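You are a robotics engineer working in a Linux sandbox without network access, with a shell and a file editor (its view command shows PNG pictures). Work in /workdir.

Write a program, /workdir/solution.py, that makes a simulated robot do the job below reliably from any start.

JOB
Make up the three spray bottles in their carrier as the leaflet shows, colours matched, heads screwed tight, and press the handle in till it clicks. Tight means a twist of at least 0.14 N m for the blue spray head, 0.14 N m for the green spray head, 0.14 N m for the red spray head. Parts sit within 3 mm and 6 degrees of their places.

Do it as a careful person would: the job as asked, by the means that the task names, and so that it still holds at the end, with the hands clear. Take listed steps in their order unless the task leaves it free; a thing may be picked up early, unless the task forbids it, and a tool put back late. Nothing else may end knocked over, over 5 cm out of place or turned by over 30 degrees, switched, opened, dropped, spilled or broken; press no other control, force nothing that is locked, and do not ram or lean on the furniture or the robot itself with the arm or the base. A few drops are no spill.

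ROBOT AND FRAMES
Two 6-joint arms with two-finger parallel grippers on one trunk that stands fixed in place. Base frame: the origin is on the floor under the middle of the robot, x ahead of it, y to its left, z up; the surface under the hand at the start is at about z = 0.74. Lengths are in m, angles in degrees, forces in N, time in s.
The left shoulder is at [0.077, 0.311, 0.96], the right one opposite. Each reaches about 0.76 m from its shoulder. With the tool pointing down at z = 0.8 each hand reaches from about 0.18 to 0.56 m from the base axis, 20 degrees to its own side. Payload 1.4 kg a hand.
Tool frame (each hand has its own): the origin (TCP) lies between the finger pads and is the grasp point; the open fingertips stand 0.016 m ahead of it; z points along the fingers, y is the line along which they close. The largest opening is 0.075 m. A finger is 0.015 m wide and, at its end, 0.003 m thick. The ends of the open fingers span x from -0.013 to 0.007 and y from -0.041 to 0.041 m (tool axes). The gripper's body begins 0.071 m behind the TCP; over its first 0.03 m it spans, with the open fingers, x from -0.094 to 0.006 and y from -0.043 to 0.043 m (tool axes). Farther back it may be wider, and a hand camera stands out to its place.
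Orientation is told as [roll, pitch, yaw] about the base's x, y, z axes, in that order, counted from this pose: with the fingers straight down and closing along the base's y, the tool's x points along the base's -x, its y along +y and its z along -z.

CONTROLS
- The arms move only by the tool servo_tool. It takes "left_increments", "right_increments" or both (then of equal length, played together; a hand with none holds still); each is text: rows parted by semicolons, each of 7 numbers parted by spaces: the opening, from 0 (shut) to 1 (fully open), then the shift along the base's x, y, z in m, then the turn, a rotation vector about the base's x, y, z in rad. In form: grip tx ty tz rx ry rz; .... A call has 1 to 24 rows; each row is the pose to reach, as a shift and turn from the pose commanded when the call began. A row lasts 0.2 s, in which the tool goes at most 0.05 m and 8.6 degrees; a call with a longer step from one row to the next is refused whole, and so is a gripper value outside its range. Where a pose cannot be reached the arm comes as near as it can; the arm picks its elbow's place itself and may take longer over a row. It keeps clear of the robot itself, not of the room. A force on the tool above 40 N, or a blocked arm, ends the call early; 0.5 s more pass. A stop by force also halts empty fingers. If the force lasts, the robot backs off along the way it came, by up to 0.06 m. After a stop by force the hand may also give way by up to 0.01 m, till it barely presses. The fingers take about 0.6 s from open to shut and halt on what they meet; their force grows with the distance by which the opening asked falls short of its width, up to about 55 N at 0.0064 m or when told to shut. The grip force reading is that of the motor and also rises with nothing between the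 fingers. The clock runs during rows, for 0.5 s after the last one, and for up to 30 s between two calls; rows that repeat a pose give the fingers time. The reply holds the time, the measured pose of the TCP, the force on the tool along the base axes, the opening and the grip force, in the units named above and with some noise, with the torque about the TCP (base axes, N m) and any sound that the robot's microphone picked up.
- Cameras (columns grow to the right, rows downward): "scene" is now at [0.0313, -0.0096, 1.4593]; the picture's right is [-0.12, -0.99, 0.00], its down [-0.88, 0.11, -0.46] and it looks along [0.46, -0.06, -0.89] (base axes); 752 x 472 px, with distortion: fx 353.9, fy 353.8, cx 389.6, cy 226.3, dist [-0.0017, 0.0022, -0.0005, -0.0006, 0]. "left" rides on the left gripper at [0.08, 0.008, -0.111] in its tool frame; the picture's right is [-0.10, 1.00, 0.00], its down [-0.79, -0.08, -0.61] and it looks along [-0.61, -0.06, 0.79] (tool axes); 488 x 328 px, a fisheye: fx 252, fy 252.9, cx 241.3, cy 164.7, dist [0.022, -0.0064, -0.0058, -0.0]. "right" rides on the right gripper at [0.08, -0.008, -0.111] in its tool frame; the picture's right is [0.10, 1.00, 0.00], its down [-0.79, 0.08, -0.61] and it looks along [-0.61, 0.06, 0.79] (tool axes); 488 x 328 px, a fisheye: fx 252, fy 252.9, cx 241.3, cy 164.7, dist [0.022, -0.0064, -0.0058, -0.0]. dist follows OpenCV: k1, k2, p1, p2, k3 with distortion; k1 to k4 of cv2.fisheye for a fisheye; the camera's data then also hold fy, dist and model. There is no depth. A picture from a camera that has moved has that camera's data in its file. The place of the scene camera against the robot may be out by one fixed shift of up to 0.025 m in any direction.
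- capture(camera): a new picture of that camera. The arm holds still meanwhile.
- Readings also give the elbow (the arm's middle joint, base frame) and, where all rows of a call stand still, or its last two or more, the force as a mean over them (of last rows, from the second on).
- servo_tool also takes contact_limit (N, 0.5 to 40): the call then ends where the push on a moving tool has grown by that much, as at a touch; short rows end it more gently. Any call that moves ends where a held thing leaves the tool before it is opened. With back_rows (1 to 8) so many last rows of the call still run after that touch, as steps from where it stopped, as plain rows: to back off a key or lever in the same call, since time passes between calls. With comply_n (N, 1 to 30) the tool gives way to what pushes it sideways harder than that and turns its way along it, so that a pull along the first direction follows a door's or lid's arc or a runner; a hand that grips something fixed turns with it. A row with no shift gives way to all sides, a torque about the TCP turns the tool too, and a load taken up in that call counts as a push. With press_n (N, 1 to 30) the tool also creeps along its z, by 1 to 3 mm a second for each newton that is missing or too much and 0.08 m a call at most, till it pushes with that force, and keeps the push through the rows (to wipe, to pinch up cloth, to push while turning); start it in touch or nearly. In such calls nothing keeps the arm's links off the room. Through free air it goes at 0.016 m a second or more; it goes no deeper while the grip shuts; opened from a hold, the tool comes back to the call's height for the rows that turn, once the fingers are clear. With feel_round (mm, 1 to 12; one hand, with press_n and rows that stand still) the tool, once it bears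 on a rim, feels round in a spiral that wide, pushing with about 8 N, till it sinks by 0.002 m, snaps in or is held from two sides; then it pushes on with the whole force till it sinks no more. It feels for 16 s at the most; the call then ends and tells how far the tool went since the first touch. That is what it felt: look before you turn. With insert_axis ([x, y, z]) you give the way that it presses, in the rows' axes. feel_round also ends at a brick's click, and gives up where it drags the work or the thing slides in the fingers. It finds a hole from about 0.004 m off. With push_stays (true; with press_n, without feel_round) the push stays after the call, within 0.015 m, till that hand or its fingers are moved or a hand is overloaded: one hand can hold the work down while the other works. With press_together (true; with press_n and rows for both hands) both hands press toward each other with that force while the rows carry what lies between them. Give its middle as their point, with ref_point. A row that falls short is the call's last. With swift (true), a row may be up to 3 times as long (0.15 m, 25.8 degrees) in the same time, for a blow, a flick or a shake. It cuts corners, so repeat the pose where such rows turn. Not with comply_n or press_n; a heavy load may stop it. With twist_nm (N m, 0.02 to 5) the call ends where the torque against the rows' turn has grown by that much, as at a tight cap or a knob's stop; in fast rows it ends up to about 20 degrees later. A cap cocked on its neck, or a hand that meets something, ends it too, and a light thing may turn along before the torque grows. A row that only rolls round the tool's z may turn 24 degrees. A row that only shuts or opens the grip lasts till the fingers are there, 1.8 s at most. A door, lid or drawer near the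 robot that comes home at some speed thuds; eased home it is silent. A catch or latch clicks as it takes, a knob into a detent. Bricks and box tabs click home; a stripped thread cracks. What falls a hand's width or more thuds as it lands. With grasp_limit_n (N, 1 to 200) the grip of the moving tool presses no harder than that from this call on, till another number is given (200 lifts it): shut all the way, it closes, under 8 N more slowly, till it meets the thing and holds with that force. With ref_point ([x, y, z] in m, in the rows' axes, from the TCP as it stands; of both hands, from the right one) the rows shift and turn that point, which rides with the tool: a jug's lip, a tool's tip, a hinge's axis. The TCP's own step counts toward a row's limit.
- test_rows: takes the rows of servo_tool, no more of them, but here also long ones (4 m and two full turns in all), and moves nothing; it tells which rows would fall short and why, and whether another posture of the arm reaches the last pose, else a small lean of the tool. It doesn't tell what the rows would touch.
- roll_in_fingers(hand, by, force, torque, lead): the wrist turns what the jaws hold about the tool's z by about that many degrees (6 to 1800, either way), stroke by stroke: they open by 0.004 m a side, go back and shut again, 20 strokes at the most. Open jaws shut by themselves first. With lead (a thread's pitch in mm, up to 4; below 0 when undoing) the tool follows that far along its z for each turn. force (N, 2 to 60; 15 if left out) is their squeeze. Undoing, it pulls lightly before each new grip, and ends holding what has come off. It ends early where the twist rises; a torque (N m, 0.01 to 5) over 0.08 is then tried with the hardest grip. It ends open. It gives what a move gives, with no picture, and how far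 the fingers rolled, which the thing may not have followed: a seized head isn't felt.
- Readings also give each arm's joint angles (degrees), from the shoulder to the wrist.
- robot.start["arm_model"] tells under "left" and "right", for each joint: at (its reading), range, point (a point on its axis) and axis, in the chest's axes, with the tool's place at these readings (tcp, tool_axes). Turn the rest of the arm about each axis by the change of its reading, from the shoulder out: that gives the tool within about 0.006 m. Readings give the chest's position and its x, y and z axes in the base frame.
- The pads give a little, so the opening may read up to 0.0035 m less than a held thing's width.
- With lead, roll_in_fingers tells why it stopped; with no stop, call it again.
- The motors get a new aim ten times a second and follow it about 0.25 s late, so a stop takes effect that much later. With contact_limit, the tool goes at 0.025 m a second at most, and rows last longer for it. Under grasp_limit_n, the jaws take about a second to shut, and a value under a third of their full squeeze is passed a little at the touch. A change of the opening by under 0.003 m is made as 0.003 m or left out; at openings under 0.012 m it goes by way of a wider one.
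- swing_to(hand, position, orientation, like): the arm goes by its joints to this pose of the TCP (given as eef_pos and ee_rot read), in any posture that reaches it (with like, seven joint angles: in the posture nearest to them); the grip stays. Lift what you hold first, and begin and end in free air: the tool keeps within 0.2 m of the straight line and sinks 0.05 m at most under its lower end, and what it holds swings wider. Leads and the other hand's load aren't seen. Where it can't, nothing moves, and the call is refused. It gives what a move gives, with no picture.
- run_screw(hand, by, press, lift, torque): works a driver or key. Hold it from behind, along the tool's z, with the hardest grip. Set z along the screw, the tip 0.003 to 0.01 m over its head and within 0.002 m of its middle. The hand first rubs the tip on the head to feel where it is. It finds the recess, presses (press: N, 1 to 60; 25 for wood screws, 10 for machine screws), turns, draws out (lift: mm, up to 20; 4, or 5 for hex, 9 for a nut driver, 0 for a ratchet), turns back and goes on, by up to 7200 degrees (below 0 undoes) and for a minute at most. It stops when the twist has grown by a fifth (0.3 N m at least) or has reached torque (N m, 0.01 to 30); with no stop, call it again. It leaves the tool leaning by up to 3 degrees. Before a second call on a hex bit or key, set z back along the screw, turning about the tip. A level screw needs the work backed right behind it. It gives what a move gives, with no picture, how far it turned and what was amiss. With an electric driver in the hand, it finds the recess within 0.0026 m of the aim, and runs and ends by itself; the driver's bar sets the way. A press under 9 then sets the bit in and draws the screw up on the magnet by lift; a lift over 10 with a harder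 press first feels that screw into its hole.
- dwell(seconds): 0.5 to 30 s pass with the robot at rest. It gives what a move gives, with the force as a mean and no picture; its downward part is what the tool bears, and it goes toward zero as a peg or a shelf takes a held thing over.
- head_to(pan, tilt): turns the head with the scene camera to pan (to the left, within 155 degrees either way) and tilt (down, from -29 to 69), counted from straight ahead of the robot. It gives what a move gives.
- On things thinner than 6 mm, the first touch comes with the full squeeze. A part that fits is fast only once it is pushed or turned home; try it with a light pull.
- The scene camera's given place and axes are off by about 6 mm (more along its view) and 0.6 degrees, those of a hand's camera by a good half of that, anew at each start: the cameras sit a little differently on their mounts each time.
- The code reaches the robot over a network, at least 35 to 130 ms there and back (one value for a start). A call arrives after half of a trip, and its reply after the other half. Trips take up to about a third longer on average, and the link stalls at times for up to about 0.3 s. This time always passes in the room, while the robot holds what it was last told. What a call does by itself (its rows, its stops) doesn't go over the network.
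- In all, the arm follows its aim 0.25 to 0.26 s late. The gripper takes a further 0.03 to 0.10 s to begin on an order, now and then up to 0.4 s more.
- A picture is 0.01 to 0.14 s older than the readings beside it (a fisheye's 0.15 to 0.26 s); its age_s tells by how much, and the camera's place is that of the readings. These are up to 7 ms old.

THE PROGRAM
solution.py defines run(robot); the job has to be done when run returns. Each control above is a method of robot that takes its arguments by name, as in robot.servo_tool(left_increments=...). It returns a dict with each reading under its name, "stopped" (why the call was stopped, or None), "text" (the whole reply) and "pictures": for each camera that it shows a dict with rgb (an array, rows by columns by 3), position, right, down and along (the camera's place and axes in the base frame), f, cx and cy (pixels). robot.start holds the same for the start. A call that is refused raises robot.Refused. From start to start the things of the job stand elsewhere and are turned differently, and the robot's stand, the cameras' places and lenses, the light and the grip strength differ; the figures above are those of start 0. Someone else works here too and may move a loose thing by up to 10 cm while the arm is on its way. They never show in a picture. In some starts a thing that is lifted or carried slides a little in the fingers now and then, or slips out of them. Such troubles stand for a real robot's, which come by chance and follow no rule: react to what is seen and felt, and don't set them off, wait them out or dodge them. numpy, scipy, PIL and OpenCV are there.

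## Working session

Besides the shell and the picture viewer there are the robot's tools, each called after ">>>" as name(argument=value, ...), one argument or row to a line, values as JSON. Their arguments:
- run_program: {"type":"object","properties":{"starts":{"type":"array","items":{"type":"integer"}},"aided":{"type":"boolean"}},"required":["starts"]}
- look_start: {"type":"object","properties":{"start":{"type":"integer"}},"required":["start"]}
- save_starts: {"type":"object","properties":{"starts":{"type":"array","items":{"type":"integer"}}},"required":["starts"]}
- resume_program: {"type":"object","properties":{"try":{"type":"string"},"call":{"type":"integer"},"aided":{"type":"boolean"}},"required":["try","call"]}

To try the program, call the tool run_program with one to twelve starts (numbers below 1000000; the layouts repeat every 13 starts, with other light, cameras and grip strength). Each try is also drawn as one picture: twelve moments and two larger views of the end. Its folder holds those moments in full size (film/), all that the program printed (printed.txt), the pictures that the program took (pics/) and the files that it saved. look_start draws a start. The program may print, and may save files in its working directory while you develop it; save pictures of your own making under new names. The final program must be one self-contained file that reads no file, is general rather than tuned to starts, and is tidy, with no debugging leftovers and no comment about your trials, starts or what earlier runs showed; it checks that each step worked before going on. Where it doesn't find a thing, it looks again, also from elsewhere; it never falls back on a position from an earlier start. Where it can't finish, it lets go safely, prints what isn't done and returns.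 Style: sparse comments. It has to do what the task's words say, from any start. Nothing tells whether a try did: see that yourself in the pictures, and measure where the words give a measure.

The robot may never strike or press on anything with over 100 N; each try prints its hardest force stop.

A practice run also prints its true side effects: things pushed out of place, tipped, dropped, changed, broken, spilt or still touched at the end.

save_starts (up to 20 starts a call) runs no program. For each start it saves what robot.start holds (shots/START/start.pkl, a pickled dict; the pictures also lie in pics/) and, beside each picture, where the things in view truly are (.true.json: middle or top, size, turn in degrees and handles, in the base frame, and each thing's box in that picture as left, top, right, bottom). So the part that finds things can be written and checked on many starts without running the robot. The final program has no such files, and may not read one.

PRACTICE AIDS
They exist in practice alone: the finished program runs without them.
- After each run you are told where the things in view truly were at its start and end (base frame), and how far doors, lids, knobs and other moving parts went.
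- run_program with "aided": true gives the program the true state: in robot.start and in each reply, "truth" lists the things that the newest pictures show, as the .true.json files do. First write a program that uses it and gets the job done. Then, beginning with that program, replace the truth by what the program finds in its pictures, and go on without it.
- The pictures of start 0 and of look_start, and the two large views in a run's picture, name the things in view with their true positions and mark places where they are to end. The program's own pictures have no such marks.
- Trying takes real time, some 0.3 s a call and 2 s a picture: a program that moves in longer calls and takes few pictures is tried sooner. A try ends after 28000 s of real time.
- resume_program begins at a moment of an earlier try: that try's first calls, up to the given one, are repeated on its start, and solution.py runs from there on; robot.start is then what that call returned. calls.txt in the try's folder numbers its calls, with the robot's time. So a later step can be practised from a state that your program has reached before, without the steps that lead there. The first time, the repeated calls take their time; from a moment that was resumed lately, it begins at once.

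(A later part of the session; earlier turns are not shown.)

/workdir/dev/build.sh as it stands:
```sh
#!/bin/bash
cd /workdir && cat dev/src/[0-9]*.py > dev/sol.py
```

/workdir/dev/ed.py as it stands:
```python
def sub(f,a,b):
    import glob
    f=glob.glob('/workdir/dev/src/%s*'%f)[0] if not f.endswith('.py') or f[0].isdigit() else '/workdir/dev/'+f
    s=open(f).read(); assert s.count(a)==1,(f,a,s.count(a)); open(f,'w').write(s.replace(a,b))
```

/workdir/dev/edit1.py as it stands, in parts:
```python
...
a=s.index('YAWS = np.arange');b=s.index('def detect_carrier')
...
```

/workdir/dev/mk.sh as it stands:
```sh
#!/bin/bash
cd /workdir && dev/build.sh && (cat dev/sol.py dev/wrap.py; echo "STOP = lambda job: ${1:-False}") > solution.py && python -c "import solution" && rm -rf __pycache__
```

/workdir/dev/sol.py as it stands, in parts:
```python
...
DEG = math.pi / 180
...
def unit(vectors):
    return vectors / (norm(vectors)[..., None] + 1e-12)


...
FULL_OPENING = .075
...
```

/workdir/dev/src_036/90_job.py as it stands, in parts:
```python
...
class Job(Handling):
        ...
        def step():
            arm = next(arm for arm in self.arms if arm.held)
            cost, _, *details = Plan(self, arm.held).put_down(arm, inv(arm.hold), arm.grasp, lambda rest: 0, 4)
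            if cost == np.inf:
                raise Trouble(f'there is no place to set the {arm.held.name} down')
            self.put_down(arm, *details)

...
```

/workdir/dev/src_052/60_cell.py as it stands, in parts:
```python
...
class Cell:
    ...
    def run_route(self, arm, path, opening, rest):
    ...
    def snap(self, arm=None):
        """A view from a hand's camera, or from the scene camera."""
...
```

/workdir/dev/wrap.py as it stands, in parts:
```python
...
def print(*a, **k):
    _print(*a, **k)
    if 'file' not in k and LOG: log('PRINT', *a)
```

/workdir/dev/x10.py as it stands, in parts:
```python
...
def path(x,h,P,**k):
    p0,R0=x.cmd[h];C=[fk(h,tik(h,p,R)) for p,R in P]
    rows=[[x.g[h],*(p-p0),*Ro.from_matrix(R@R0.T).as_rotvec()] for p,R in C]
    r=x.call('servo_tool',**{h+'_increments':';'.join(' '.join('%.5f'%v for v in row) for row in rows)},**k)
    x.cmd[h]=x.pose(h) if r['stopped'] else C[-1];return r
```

```bash
cd /workdir; cat dev/src/80_handling.py
```

```text
# ---------------------------------------------------------------- taking and placing

GRIP_FORCES = {'bottle': 25, 'ring': 18, 'tube': 20, 'head': 40, 'handle': 45}
# For each kind: its seated height in the frame of what takes it; over that, the heights at which it hovers, may
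# first touch and is let go; the step by which it feels for the way in; and how far it may be left to drop.
SEATS = {'bottle': (0, .052, .035, .0005, .0015, .005), 'ring': (.105, .04, .028, .007, .0015, .005),
         'tube': (.011, .135, .122, .0015, .003, .012), 'head': (.123, .037, .0125, -.001, .0015, .005),
         'handle': (.011, .045, .029, .004, .0008, .005)}
NECK = box((-.011, .011), (-.011, .011), (.095, .12))
PECKS = [(0, 0), *((radius * math.cos(a * DEG), radius * math.sin(a * DEG))
                   for radius, angles in ((1, (0, 120, 240, 60, 180, 300)), (1.8, (30, 150, 270, 90, 210, 330)))
                   for a in angles)]


def seat_pose(thing, seat):
    return seat.pose @ (WELLS[thing.colour] if thing.kind == 'bottle' else shift(z=SEATS[thing.kind][0]))


def turned_like(place, pose):
    """The pose at a place, with the turn about z and the side up that another pose has."""
    local = inv(place) @ pose
    return place @ rz(bearing(local[:3, 0])) @ (np.eye(4) if local[2, 2] > 0 else OTHER_FACE)


def shut_past(opening, width):
    """Whether the jaws have gone too far to be holding something of this width."""
    return opening < max(.0015, width - .005)


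class Handling(Survey):
    """Takes parts, passes them on and sets them in their places."""

    def __init__(self, robot):
        super().__init__(robot)
        self.failed = []

    def grudges(self, thing, arm):
        """Extra cost of the grasps that are like those that have failed on a part where it is."""
        poses = GRASPS[thing.kind].poses
        return sum(2.0 * (norm(poses[:, :3, 2] - grip[:3, 2]) < .3) for was, place, by, grip in self.failed
                   if was is thing and by is arm and (self.holder(thing) or norm(place - thing.centre) < .015))

    def seat_guess(self, seat):
        if seat is self.carrier:
            return Guess(seat, seat.pose, spread((6, 6, 2), (.3, .3, 3)))
        well, sigma = turned_like(seat_pose(seat, self.carrier), seat.pose), spread((4, 4, 2), (1.5, 1.5, .5))
        return Guess(seat, well @ pose_of(np.clip(twist_of(inv(well) @ seat.pose), -sigma, sigma)), sigma)

    def measure_hold(self, arm, views, seat=None):
        """Finds how a part sits in the fingers, and with it where its seat is."""
        def fitted(pose, radius, seats):
            guesses = [Guess(arm.held, pose, spread((3, .6, 3), (3, 7, 3)), arm.pose), *map(self.seat_guess, seats)]
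            return fit(guesses, views, self.known(), radius, (7, 5, 4, 3, 2, 2, 2))

        seats = [seat] if seat else []
        best = fitted(arm.held.pose, .006, seats)
        for pitch in (-18, 18, -40, 40):
            if best[0].score < .65:
                rival = fitted(arm.pose @ ry(pitch) @ arm.hold, .015, [])
                rival = fitted(rival[0].pose, .006, seats) if seat else rival
                best = rival if rival[0].score > best[0].score + .03 else best
        for guess in best:
            if not guess.borne_out or guess.thing is seat and abs(guess.pose - guess.start)[2, 3] > .007:
                raise Trouble(f'the {guess.thing.name} is not seen where it should be')
        for guess in best:
            self.note(guess)

    def confirm(self, arm, thing, views):
        """Looks once more at a part that the hand is about to take."""
        sigma = spread((2.5, 2.5, 1.2), (.5, .5, 6)) if thing.seat else spread(2.5, 1.5)
        view = self.snap(arm)
        outline = self.outline(thing, view)
        if outline.share > .3 and outline.match(.007)[0] < .3 * outline.trust:
            raise Trouble(f'the {thing.name} has moved')
        for earlier in views:
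            earlier.noise = OTHER_VIEW_NOISE
        guess = fit([Guess(thing, thing.pose, sigma, shift(*thing.centre))], [view, *views], self.known(), .005)[0]
        self.note(guess)

    def close_in(self, arm, thing, index, views=(), force=None, upright=False):
        """Brings a hand round a part and shuts it."""
        grasps = GRASPS[thing.kind]

        def grip():
            return (turned_like(shift(*thing.pose[:3, 3]), thing.pose) if upright else thing.pose) @ grasps.poses[index]

        self.failed.append((thing, thing.centre, arm, grasps.poses[index]))
        self.go(arm, arm.solve(grip() @ APPROACH[-1]), grasps.opening[index])
        self.confirm(arm, thing, views)
        self.settle(arm, grip() @ APPROACH[-1], tolerance=.003)
        touched = self.slide(arm, grip(), contact_limit=9)
        held_up = norm((arm.pose - grip())[:3, 3]) > (.004 if touched else .008)
        if not held_up:
            if not touched:
                self.settle(arm, grip(), tolerance=.001)
            self.set_jaws(arm, 0, force or GRIP_FORCES[thing.kind])
        if held_up or shut_past(arm.opening, grasps.width[index]) or arm.opening > grasps.width[index] + .004:
            self.let_go(arm, grasps.opening[index])
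            raise Trouble(f'the {arm.side} hand did not get hold of the {thing.name}')
        self.failed.pop()
        giver = self.holder(thing)
        if giver:
            giver.held = None
        arm.held, arm.grasp, arm.mishaps = thing, index, 0
        arm.hold = shift(y=-(inv(arm.pose) @ grip())[1, 3]) @ inv(arm.pose) @ grip() @ inv(grasps.closed[index])

    def let_go(self, arm, opening=None):
        opening, tool = opening or GRASPS[arm.held.kind].opening[arm.grasp], arm.pose
        arm.held = None
        self.set_jaws(arm, opening)
        self.withdraw(arm, tool)

    def pick(self, arm, thing, index, views):
        self.park(self.other(arm))
        self.close_in(arm, thing, index, views)
        thing.rested.append(thing.pose)
        stop = self.slide(arm, shift(z=LIFTS[thing.kind]) @ arm.pose, rest=4)
        if stop:
            raise Trouble(f'the {thing.name} could not be lifted: {stop}')
        self.measure_hold(arm, [self.snap(arm)])

    def drag(self, arm, thing, tool, pull, views):
        grip, thing.drags = inv(thing.pose) @ tool, thing.drags + 1
        self.park(self.other(arm))
        self.set_jaws(arm, 0)
        self.go(arm, arm.solve(shift(z=.04) @ tool), 0)
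        self.confirm(arm, thing, views)
        tool = thing.pose @ grip
        self.settle(arm, shift(z=.02) @ tool, tolerance=.001)
        self.slide(arm, tool, contact_limit=5)
        self.slide(arm, shift(*pull - [0, 0, .004]) @ tool, contact_limit=8)
        thing.pose = shift(*(arm.pose - tool)[:2, 3] * .8) @ thing.pose
        self.slide(arm, shift(z=.04) @ arm.pose)

    def observe(self, arm, points, count, skipped, avoid=()):
        """Views of a held part from its own hand and from the other one."""
        views = []
        for _ in range(count):
            views += filter(None, [self.look(self.other(arm), points, views, skipped, avoid)])
        for view in views:
            view.noise = OTHER_VIEW_NOISE
        return [self.snap(arm), *views]

    def hand_over(self, giver, tool, index):
        thing, taker, width = giver.held, self.other(giver), giver.opening
        self.park(taker)
        self.go(giver, giver.solve(tool))
        views = self.observe(giver, marks(thing), 1, [thing])
        self.measure_hold(giver, views)
        grasps = GRASPS[thing.kind]
        taking = thing.pose @ grasps.poses[index] @ APPROACH
        if rate(taker, taking[None], grasps.opening[index], self.resting())[0] == np.inf:
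            return
        self.close_in(taker, thing, index, views)
        self.let_go(giver, min(width + .014, FULL_OPENING))
        self.park(giver)
        self.measure_hold(taker, [self.snap(taker)])

    def put_down(self, arm, path):
        self.park(self.other(arm))
        self.go(arm, arm.solve(path[0] @ inv(arm.hold)))
        with suppress(Trouble):
            self.measure_hold(arm, [self.snap(arm)])
        self.slide(arm, shift(z=.008) @ path[-1] @ inv(arm.hold), contact_limit=10)
        self.slide(arm, shift(z=-.002) @ path[-1] @ inv(arm.hold), contact_limit=4)
        self.let_go(arm)

    def insert(self, arm, seat, path):
        """Lines a held part up over its seat and lowers it in."""
        thing, planned = arm.held, arm.hold
        _, hover, touch, last, pecking, slack = SEATS[thing.kind]

        def at(height, aside=(0, 0)):
            return turned_like(seat_pose(thing, seat) @ shift(*aside, height), path[-1])

        def height():
            return (inv(at(0)) @ thing.pose)[2, 3] * np.sign(path[-1][2, 2])

        def bring(pose, tolerance):
            self.settle(arm, pose @ inv(arm.hold), pose[:3, 3], tolerance)

        def measure(*evidence):
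            self.measure_hold(arm, *evidence)
            if norm(twist_of(inv(planned) @ arm.hold)[3:5]) > 15 * DEG:
                raise Trouble(f'the {thing.name} has turned in the fingers')

        self.park(self.other(arm))
        self.go(arm, arm.solve(path[0] @ inv(arm.hold)))
        bring(at(hover), .002)
        self.heard = ''
        tools = arm.solve(at(last) @ inv(arm.hold) @ APPROACH[[0, 2]])
        avoid = [arm.balls(q, arm.opening + .015) for q in tools if np.isfinite(q).all()]
        points = apply(at(0), box((-.008, .008), (-.008, .008), (touch + .003, hover + .006)))
        skipped = [thing]
        if seat.kind == 'bottle':
            points, skipped = np.vstack([points, apply(seat.pose, NECK)]), [thing, seat, *seat.riders]
        for _ in range(3):
            measure(self.observe(arm, points, 3 if arm.mishaps else 2, skipped, avoid), seat)
            miss = twist_of(inv(at(hover)) @ thing.pose)
            if norm(miss[:2]) < .006 and norm(miss[3:5]) < 4 * DEG:
                break
            bring(at(hover), .001)
        for peck in PECKS[:13 if thing.kind == 'handle' or arm.mishaps else 4]:
            aside = np.array(peck) * pecking
            bring(at(touch + .004, aside), .0005)
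            self.slide(arm, at(touch - .007, aside) @ inv(arm.hold), .15, contact_limit=6)
            if height() < touch - .0035:
                self.slide(arm, at(last) @ inv(arm.hold), .3, contact_limit=7)
                if height() < last + slack:
                    return
            self.slide(arm, at(touch + .006, aside) @ inv(arm.hold))
            if thing.kind == 'tube':
                measure([self.snap(arm)])
        bring(at(hover), .002)
        raise Trouble(f'the {thing.name} does not go in')

    def check_seated(self, thing, seat, views):
        """Whether a part that was let go sits in its place; if so it rides with its seat from now on."""
        place = turned_like(seat_pose(thing, seat), thing.pose)
        sigma = spread(4, (5, 5, 5 if thing.kind in ('head', 'handle') else .5))
        trials = [fit([Guess(thing, pose, sigma), self.seat_guess(seat)], views, self.known(), .004)
                  for pose in (place, thing.pose)]
        guess, under = max(trials, key=lambda trial: trial[0].score)
        if not guess.borne_out:
            return False
        if under.borne_out:
            self.note(under)
        self.note(guess)
        miss = twist_of(inv(turned_like(seat_pose(thing, seat), thing.pose)) @ thing.pose)
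        if norm(miss[:2]) > .005 or not -.009 < miss[2] < .004 or norm(miss[3:5]) > 7 * DEG:
            return False
        thing.seat = seat
        seat.riders.append(thing)
        return True
```

```bash
cd /workdir; cmp dev/sol.py solution.py && echo same; diff -r dev/src dev/src_052 && echo src same; grep -n "def look" -A48 dev/src/60_cell.py; sed -n 1,45p dev/src/60_cell.py; grep -n "^class Thing" -A42 dev/src/20_shapes.py; grep -n "refuted\|mishaps" dev/src/*.py
```

```text
same
src same
243:    def look(self, arm, points, seen=(), skipped=(), avoid=(), nearest=0):
244-        """The view of these points that adds most to the views seen; the arm keeps clear of the balls to avoid."""
245-        middle, other = points.mean(0), self.other(arm)
246-        q = viewpoints(arm, middle, [far for far in (.17, .22, .29, .38, .5) if far >= nearest])
247-        eyes = (arm.tool(q) @ arm.mount)[:, :3, 3]
248-        scene, balls = [(t.shape, t.pose) for t in self.known(*skipped)], other.balls(other.q, other.opening)
249-        share = np.mean([in_sight(point, eyes, scene, balls) for point in points], 0)
250-        known = 3 * np.eye(3) + sum(told(view.pose[:3, 3] - middle) for view in seen)
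251-        cost = travel(q, arm.q) / 300 - np.log(np.linalg.det(known + told(eyes - middle) * share[:, None, None] ** 2))
252-        cost[share <= .3 * share.max(initial=0)] = np.inf
253-        width, failures = arm.opening if arm.held else FULL_OPENING, 0
254-        for some in np.array_split(cheapest(cost, 400), 20):
255-            some = some[self.gap_at(arm, q[some], width) > .022] if len(some) else some
256-            for goal in q[some]:
257-                if all(separation(arm.balls(goal, width), keep) > .025 for keep in avoid) and failures < 4:
258-                    path = self.route(arm, goal, width)
259-                    failures += path is None
260-                    if path is not None:
261-                        try:
262-                            self.run_route(arm, path, FULL_OPENING, 4)
263-                            return self.snap(arm)
264-                        except OutOfBounds:
265-                            failures += 1
266-        return None


# ---------------------------------------------------------------- moving and looking

PARK = np.array([-50, -20, 108, 68, 90, -20.])
HEAD_AIM = (0, 56)
PEN = np.array([[-.21, -.38, 0], [.03, .38, .28]])  # the space over the board for carrying, in the bench's frame
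STRAIN_LEFT = np.array([.7, 1, .7, 0, .6, .4])  # the share of a joint's load that a stop leaves in its command


def row_sizes(poses):
    """Each step between tool poses as a share of the longest step that a row may take."""
    turned = ((poses[1:, :3, :3] * poses[:-1, :3, :3]).sum((1, 2)) - 1) / 2
    return np.maximum(norm(np.diff(poses[:, :3, 3], axis=0)) / .05, np.arccos(np.clip(turned, -1, 1)) / (8.6 * DEG))


class Cell:
    """The robot and what it knows of the things round it."""

    def __init__(self, robot):
        self.robot = robot
        self.arms = [Arm(side, robot.start) for side in ('left', 'right')]
        self.things = [Thing('trunk', 'fixture', TRUNK, pose=np.eye(4))]
        self.unseen = []  # room to keep out of while a part is sought
        self.scene_error, self.bench = np.eye(4), None
        self.heard = ''

    def other(self, arm):
        return self.arms[arm is self.arms[0]]

    def known(self, *skipped):
        return [t for t in self.things if t.pose is not None and t not in skipped]

    def holder(self, thing):
        return next((arm for arm in self.arms if arm.held is thing), None)

    def note(self, guess):
        guess.thing.move(guess.pose)
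        arm = self.holder(guess.thing)
        if arm:
            arm.hold = inv(arm.pose) @ guess.pose

    def resting(self, *skipped):
        return self.known(*skipped, *(arm.held for arm in self.arms))

147:class Thing:
148-    def __init__(self, name, kind, shape, colour=None, pose=None):
149-        self.name, self.kind, self.shape, self.colour, self.pose = name, kind, shape, colour, pose
150-        self.seat, self.riders = None, []
151-        self.rested, self.lost = [], []  # the poses from which it was taken, and those at which it was lost
152-        self.refuted = np.zeros((0, 3))  # places at which a close look did not bear it out
153-        self.put_off, self.drags = False, 0
154-        self.turned, self.stalls, self.tight = 0, 0, False
155-
156-    @property
157-    def centre(self):
158-        return apply(self.pose, self.shape.centre)[0]
159-
160-    @property
161-    def load(self):
162-        """All that rides on it."""
163-        return [thing for rider in self.riders for thing in (rider, *rider.load)]
164-
165-    def lose(self):
166-        while self.riders:
167-            self.riders[0].lose()
168-        if self.seat:
169-            self.seat.riders.remove(self)
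170-        self.lost.append(self.pose)
171-        self.pose = self.seat = None
172-
173-    def move(self, pose):
174-        for rider in self.riders:
175-            rider.move(pose @ inv(self.pose) @ rider.pose)
176-        self.pose = pose
dev/src/20_shapes.py:152:        self.refuted = np.zeros((0, 3))  # places at which a close look did not bear it out
dev/src/30_arms.py:78:        self.grasp, self.mishaps = None, 0
dev/src/70_survey.py:130:                thing.pose = next((g.pose for g in guesses if (norm(thing.refuted - g.pose[:3, 3]) > .02).all()), None)
dev/src/70_survey.py:259:            thing.refuted = np.vstack([thing.refuted, thing.pose[:3, 3]])
dev/src/70_survey.py:263:        thing.lost, thing.refuted = [], thing.refuted[:0]
dev/src/80_handling.py:106:        arm.held, arm.grasp, arm.mishaps = thing, index, 0
dev/src/80_handling.py:200:            measure(self.observe(arm, points, 3 if arm.mishaps else 2, skipped, avoid), seat)
dev/src/80_handling.py:205:        for peck in PECKS[:13 if thing.kind == 'handle' or arm.mishaps else 4]:
dev/src/90_job.py:319:            arm.mishaps += 1
dev/src/90_job.py:322:            if arm.held and arm.mishaps > 2:
```

```bash
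cd /workdir/dev && cat > e_.py <<'E'
from ed import sub
sub('60', """        self.unseen = []  # room to keep out of while a part is sought
""", """        self.unseen = []  # room to keep out of while a part is sought
        self.eyes = []  # where the hands have looked from since a step last worked
        self.vain_eyes = []  # those of them that belong to failed steps
""")
sub('60', """        cost[share <= .3 * share.max(initial=0)] = np.inf
""", """        cost += sum(unit(eyes - middle) @ unit(eye - middle) > math.cos(20 * DEG) for eye in self.vain_eyes)
        cost[share <= .3 * share.max(initial=0)] = np.inf
""")
sub('60', """                            self.run_route(arm, path, FULL_OPENING, 4)
                            return self.snap(arm)
""", """                            self.run_route(arm, path, FULL_OPENING, 4)
                            self.eyes.append((arm.pose @ arm.mount)[:3, 3])
                            return self.snap(arm)
""")
sub('90', """                step()
            except (Trouble, ValueError) as trouble:
                doubtful, patience = True, patience - getattr(trouble, 'weight', 1)
                self.troubles += 1
""", """                step()
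                self.eyes, self.vain_eyes = [], []
            except (Trouble, ValueError) as trouble:
                doubtful, patience = True, patience - getattr(trouble, 'weight', 1)
                self.troubles, self.vain_eyes = self.troubles + 1, list(self.eyes)
""")
E
python e_.py; ./build.sh; python lint.py | grep -v "unused local"; awk 'length>120' sol.py; grep -n "held up" -B22 -A4 src/60_cell.py | cut -d- -f2- ; cat wrap.py | head -80
```

```text
        path = self.route(arm, goal, arm.opening if arm.held else max(opening, arm.opening), **options)
        if path is None:
            raise Trouble(f'the {arm.side} arm has no free way')
        self.run_route(arm, path, opening, rest)

    def slide(self, arm, goal, pace=.3, **options):
        """Moves the tool in a straight line. Returns why it stopped short, if it did."""
        start = arm.pose
        change = twist_of(inv(start) @ goal)
        count = 2 + int(norm(change[:3]) / .01 + norm(change[3:]) / .06)
        path = arm.solve(np.array([start @ pose_of(change * part) for part in np.linspace(0, 1, count)]))
        if (arm.freedom(path[1:]) < min(-1.5, arm.freedom(path[0]))).any() or abs(np.diff(path, axis=0)).max() > 30:
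            raise Trouble(f'the {arm.side} hand cannot reach that far')
        return self.follow(arm, path, pace, **options)

    def settle(self, arm, goal, point=None, tolerance=.0005):
        """Brings the tool to a pose, and with care a point (base frame) that is to ride with it."""
        point = goal[:3, 3] if point is None else point
        local = apply(inv(goal), point)
        for attempt in range(5):
            miss = point - apply(arm.pose, local)[0]
            if attempt > 1 and norm(miss) > .007:
187:                raise Trouble(f'the {arm.side} arm is held up')
            turned = norm(twist_of(inv(arm.pose) @ goal)[3:]) / DEG
            if norm(miss * [1, 1, .4]) < tolerance and turned < .9:
                break
            stop = self.slide(arm, goal if turned > .7 else shift(*miss) @ arm.pose)


# ======== development wrapper ========
import os, pickle, time, json, traceback, glob, functools
np.set_printoptions(precision=1, suppress=True, linewidth=220)
cv2.setNumThreads(1)
class Tap:
    def __init__(s, robot):
        s.rb = robot; s.start = robot.start; s.Refused = robot.Refused; s.n = 0; s.truth = {}; s.f = open('calls.pkl', 'wb'); s.last = None; s.t = 0; s.state = robot.start
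        pickle.dump(robot.start, s.f)
    def __getattr__(s, name):
        def call(**k):
            s.n += 1
            r = getattr(s.rb, name)(**k)
            for t in r.get('truth') or []: s.truth[t['name'] + (str(t['centre']) if 'tube' in t['name'] else '')] = t
            s.last = r
            if 't' in r: s.t = r['t']; s.state = r
            small = {a: b for a, b in r.items() if a not in ('text', 'pictures')}
            small['pictures'] = {c: {a: (cv2.imencode('.png', b)[1] if a == 'rgb' else b) for a, b in p.items()} for c, p in r.get('pictures', {}).items()}
            pickle.dump((name, k, small), s.f); s.f.flush()
            odd = {a: b for a, b in r.items() if b and not a.startswith(('left_', 'right_', 'chest', 'head pan')) and a not in ('t', 'truth', 'pictures', 'text') and 'allow' not in a}
            if odd: log('!!', name, str(odd)[:300])
            return r
        return call
class Stop(BaseException): pass
STOP = lambda job: False
plain_run = run
TAP = None; JOB = None; LOG = None; DEPTH = [0]; CKS = [None, 0]; FITS = None
def log(*a): print('%4d %6.1f' % (TAP.n, TAP.t), ' ' * DEPTH[0], *a, file=LOG, flush=True)
def show(x):
    if isinstance(x, Arm): return x.side[0].upper()
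    if isinstance(x, Thing): return x.name
    if isinstance(x, (list, tuple)): return '(' + ','.join(filter(None, map(show, x))) + ')' if len(x) < 6 else ''
    if isinstance(x, (float, np.floating)): return '%.3g' % x
    if isinstance(x, (str, int, np.integer, bool, np.bool_)): return str(x)
    return ''
def mmdeg(t): return np.r_[t[:3] * 1e3, t[3:] / DEG]
def trace(cls, name, after=None):
    f = getattr(cls, name)
    def g(self, *a, **k):
        if after is None: log(name, *filter(None, map(show, a)))
        DEPTH[0] += 1
        try: r = f(self, *a, **k)
        finally: DEPTH[0] -= 1
        if after: log(name, after(self, a, k, r))
        return r
    setattr(cls, name, g)
def gdesc(thing, i):
    G = GRASPS[thing.kind]; p = G.poses[i]; return 'w%.0f t%.0f' % (G.width[i] * 1e3, math.degrees(math.acos(-p[2, 2])) * (1 if p[2, 0] <= 0 else -1))
def instrument():
    for n in 'refresh locate search pick drag hand_over put_down insert let_go press_handle haul set_down measure_carrier recover free_hands'.split(): trace(Job, n)
    trace(Job, 'close_in', lambda s, a, k, r: '%s %s open %.1f' % (show(a[:2]), gdesc(a[1], a[2]), a[0].opening * 1e3))
    trace(Job, 'slide', lambda s, a, k, r: '%s miss %s F %s %s' % (show(a[0]), mmdeg(np.r_[a[0].pose[:3, 3] - a[1][:3, 3], twist_of(a[0].pose @ inv(a[1]))[3:]]), a[0].force, 'CL' if 'contact_limit' in k else '') + (' part %s' % ((a[0].held.pose[:3, 3] - (a[1] @ a[0].hold)[:3, 3]) * 1e3) if a[0].held else ''))
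    trace(Job, 'check_seated', lambda s, a, k, r: '%s %s' % (r, None if a[0].pose is None else mmdeg(twist_of(inv(turned_like(seat_pose(a[0], a[1]), a[0].pose)) @ a[0].pose))))
    trace(Job, 'tow', lambda s, a, k, r: '%s F %s' % (show(a[0]), a[0].force))
    trace(Job, 'track_carrier', lambda s, a, k, r: str(s.carrier_moved))
    trace(Job, 'set_jaws', lambda s, a, k, r: '%s open %.1f' % (show(a), a[0].opening * 1e3))
    trace(Job, 'sight', lambda s, a, k, r: r and '%.2f/%d at %s lean %.0f' % (r.score, r.support, apply(r.pose, r.thing.shape.centre)[0] * 1e3, lean(r.pose)))
    trace(Job, 'withdraw', lambda s, a, k, r: '%s %s F %s' % (show(a[0]), mmdeg(twist_of(inv(a[1]) @ a[0].pose)), a[0].force))
    trace(Job, 'stroke', lambda s, a, k, r: '%s %s %s' % (show(a), r, k))
    trace(Job, 'inspect', lambda s, a, k, r: '%s off %.1f' % (mmdeg(twist_of(inv(WELLS[a[0].colour] @ shift(z=.117)) @ r))[:3], s.off_outward(a[0])) if a[0].kind == 'head' else mmdeg(twist_of(r)))
    trace(Job, 'look', lambda s, a, k, r: show(a[0]) + (' NONE' if r is None else ' %s' % ((r.pose[:3, 3] - a[1].mean(0)) * 100).round()))
    trace(Plan, 'pick', lambda s, a, k, r: show(r) + (' ' + gdesc(s.thing, r[2]) if r[0] < np.inf else '') + str(k))
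    def checkpoint(name):
        f = getattr(Job, name)
        def g(self, *a):
            pickle.dump(dict(save(self, name), trouble=True) if name == 'recover' else save(self, name), CKS[0]); CKS[0].flush(); log('=====', name, *map(show, a))
            if STOP(self): raise Stop()
            return f(self, *a)
        setattr(Job, name, g)
    for n in 'advance screw_on point_outward press_handle recover haul'.split(): checkpoint(n)
    snap = Job.snap
    def snapped(self, arm=None):
        v = snap(self, arm); v.call = TAP.n; v.balls = np.vstack([e.balls(e.q, e.opening) for e in self.arms]); return v
    Job.snap = snapped
    plain = globals()['fit']
    def fitted(guesses, views, things, *a, **k):
        r = plain(guesses, views, things, *a, **k)
        import sys; who = sys._getframe(1).f_code.co_name
        if who in ('<listcomp>', '<genexpr>'): who = sys._getframe(2).f_code.co_name.replace('best_of_these', 'sight')
```

```bash
cd /workdir; python - <<'E'
import glob,cv2,numpy as np,os
n=lambda f:int(os.path.basename(f).split('_')[0])
fs=sorted(glob.glob('runs/052_start107/pics/*.png'),key=n)
print([ (n(f),os.path.basename(f).split('_')[1][0]) for f in fs if 640<n(f)<900])
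E
awk '$1>560 && $1<800 && ($4=="dwell")' runs/052_start107/calls.txt; awk '$4=="dwell"' runs/052_start107/calls.txt | tr '\n' ';'
```

```text
[(651, 'l'), (654, 'l'), (657, 'r'), (668, 'l'), (670, 'l'), (672, 's'), (674, 'r'), (676, 'r'), (678, 'r'), (682, 'r'), (686, 'l'), (687, 'r'), (689, 'l'), (697, 'l'), (701, 'r'), (704, 'r'), (705, 'l'), (709, 'r'), (711, 'r'), (712, 'l'), (722, 'l'), (723, 'r'), (727, 'r'), (742, 'r'), (746, 's'), (748, 's'), (750, 'r'), (752, 'r'), (754, 'r'), (762, 's'), (764, 's'), (766, 'r'), (768, 'r'), (770, 'r'), (774, 's'), (777, 's'), (779, 's'), (781, 'r'), (784, 'r'), (787, 'l'), (796, 'r'), (809, 'l'), (821, 'r'), (832, 'l'), (842, 'r'), (855, 'r'), (865, 'r'), (867, 'r'), (870, 'l'), (881, 'r'), (883, 'r'), (885, 's'), (887, 'r'), (889, 'r'), (891, 'r'), (896, 'r')]
693 1431.0 s dwell
709 1461.5 s dwell
721 1484.2 s dwell
724 1486.9 s dwell
4 7.4 s dwell;291 583.5 s dwell;305 611.6 s dwell;319 641.0 s dwell;333 670.0 s dwell;347 698.0 s dwell;693 1431.0 s dwell;709 1461.5 s dwell;721 1484.2 s dwell;724 1486.9 s dwell;1003 2119.3 s dwell;1011 2134.4 s dwell;1019 2147.8 s dwell;
```

```bash
cd /workdir; python - <<'E'
import glob,cv2,numpy as np,os
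n=lambda f:int(os.path.basename(f).split('_')[0])
fs=sorted(glob.glob('runs/052_start107/pics/*.png'),key=n)
fs=[f for f in fs if 672<=n(f)<=787]
print(len(fs))
ims=[]
for f in fs[:35]:
    im=cv2.resize(cv2.imread(f),(300,200));cv2.putText(im,os.path.basename(f),(4,16),0,.5,(0,255,255),1);ims.append(im)
while len(ims)%5: ims.append(ims[0]*0)
cv2.imwrite('v/a.png',np.vstack([np.hstack(ims[i:i+5]) for i in range(0,len(ims),5)]))
E
sed -n 670,745p runs/052_start107/calls.txt | awk '{printf "%s %s %s; ",$1,$2,substr($4,1,3)}'
```

```text
35
670 1387.8 ser; 671 1387.8 cap; 672 1387.9 cap; 673 1392.3 ser; 674 1394.5 ser; 675 1398.5 ser; 676 1398.6 cap; 677 1401.9 ser; 678 1403.0 ser; 679 1404.2 ser; 680 1405.4 ser; 681 1406.5 ser; 682 1408.1 ser; 683 1412.3 ser; 684 1414.2 ser; 685 1415.4 ser; 686 1416.6 ser; 687 1418.8 ser; 688 1423.6 ser; 689 1426.9 ser; 690 1427.0 cap; 691 1428.8 ser; 692 1430.0 ser; 693 1431.0 dwe; 694 1431.1 cap; 695 1436.0 ser; 696 1436.0 cap; 697 1440.8 ser; 698 1440.9 cap; 699 1446.5 ser; 700 1446.6 cap; 701 1450.3 ser; 702 1450.3 cap; 703 1451.6 ser; 704 1453.1 ser; 705 1454.3 ser; 706 1456.9 ser; 707 1457.8 ser; 708 1460.5 ser; 709 1461.5 dwe; 710 1461.6 cap; 711 1466.4 ser; 712 1466.5 cap; 713 1471.3 ser; 714 1471.3 cap; 715 1476.9 ser; 716 1477.0 cap; 717 1480.7 ser; 718 1480.7 cap; 719 1482.0 ser; 720 1483.2 ser; 721 1484.2 dwe; 722 1484.3 cap; 723 1485.8 ser; 724 1486.9 dwe; 725 1486.9 cap; 726 1491.4 ser; 727 1491.4 cap; 728 1496.2 ser; 729 1496.3 cap; 730 1500.7 ser; 731 1503.0 ser; 732 1503.1 cap; 733 1507.5 ser; 734 1512.5 ser; 735 1512.6 cap; 736 1515.7 ser; 737 1517.2 ser; 738 1520.6 ser; 739 1521.8 ser; 740 1522.9 ser; 741 1525.5 ser; 742 1530.4 ser; 743 1535.3 ser; 744 1535.3 cap; 745 1538.5 ser; 
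```

View /workdir/v/a.png

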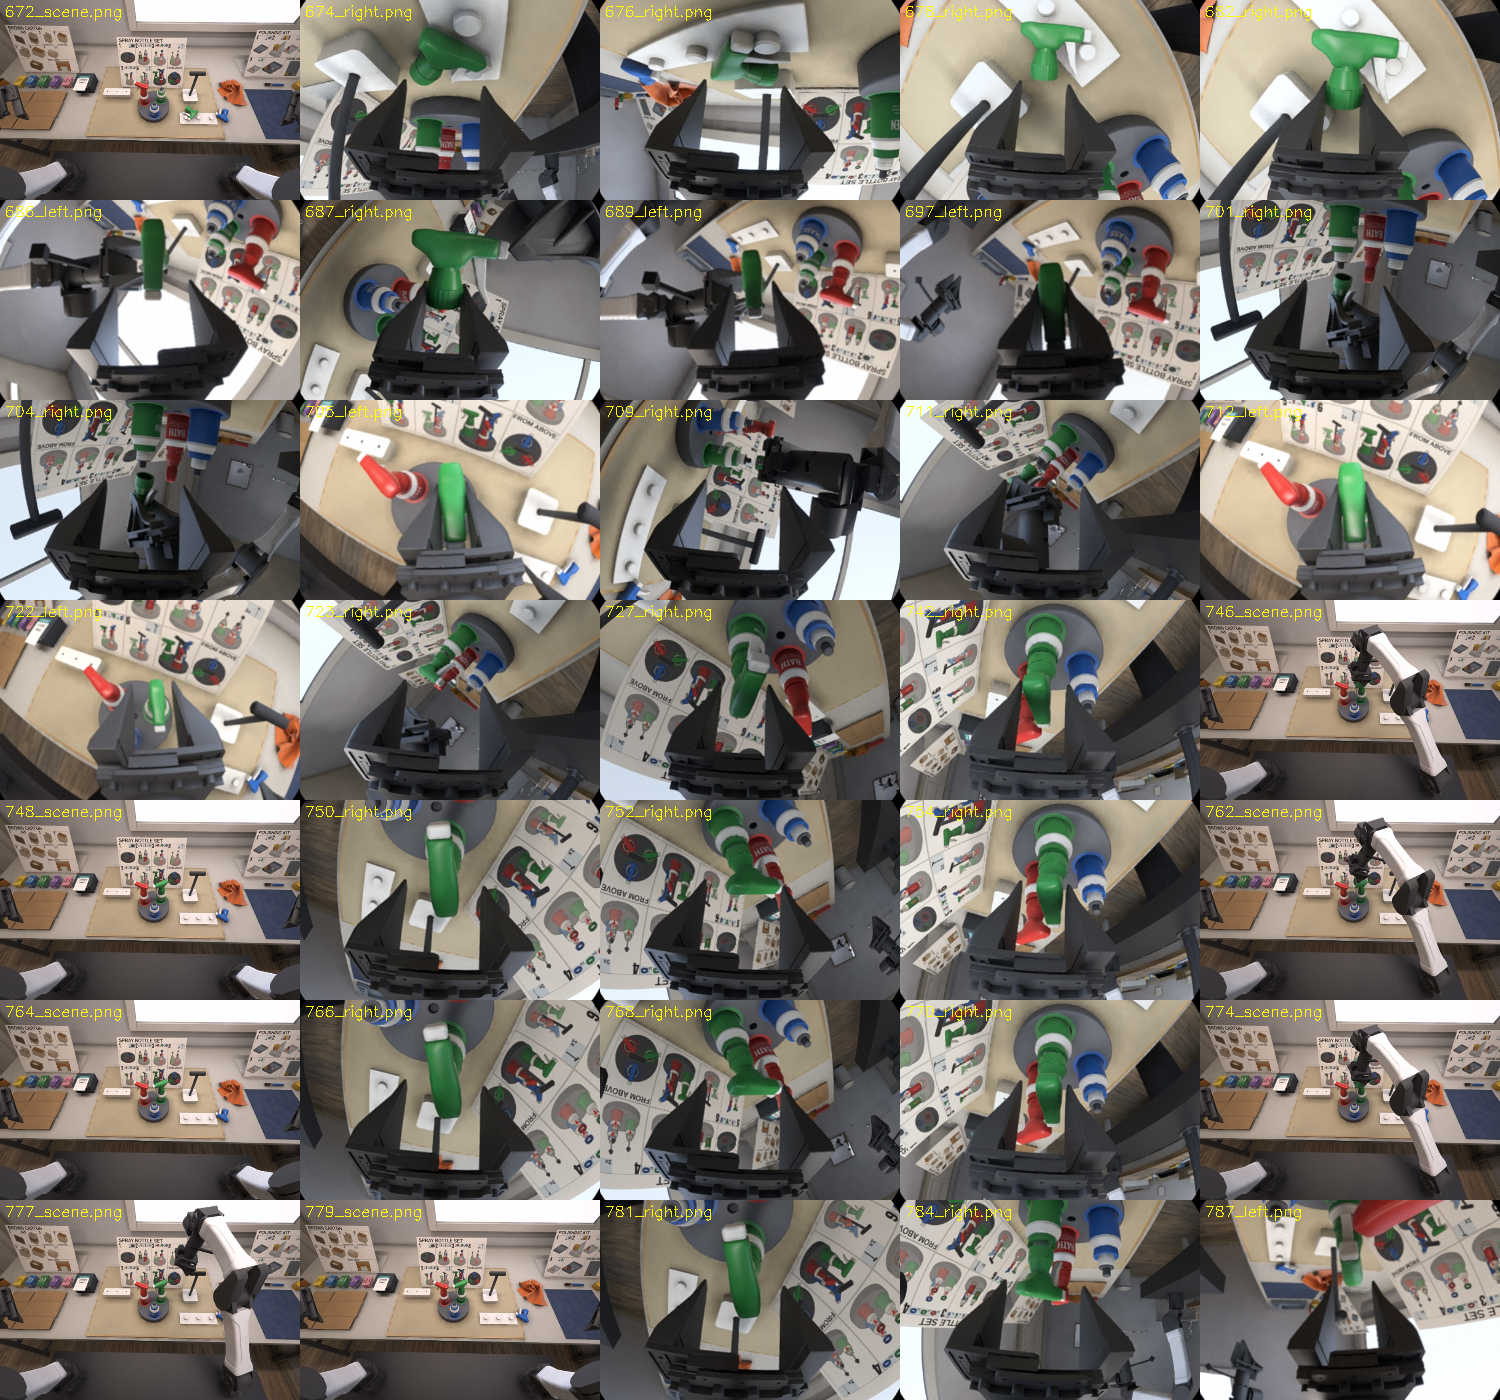

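```bash
cd /workdir && dev/mk.sh && tail -2 solution.py; for s in 97 104 105 106 109 110 111 112 114 115 117 118 119 120 121 122 123 124 125 127 128 129 139; do echo -n "$s:$((s%13)) "; done
```

```text
    if 'file' not in k and LOG: log('PRINT', *a)
STOP = lambda job: False
97:6 104:0 105:1 106:2 109:5 110:6 111:7 112:8 114:10 115:11 117:0 118:1 119:2 120:3 121:4 122:5 123:6 124:7 125:8 127:10 128:11 129:12 139:9 
```

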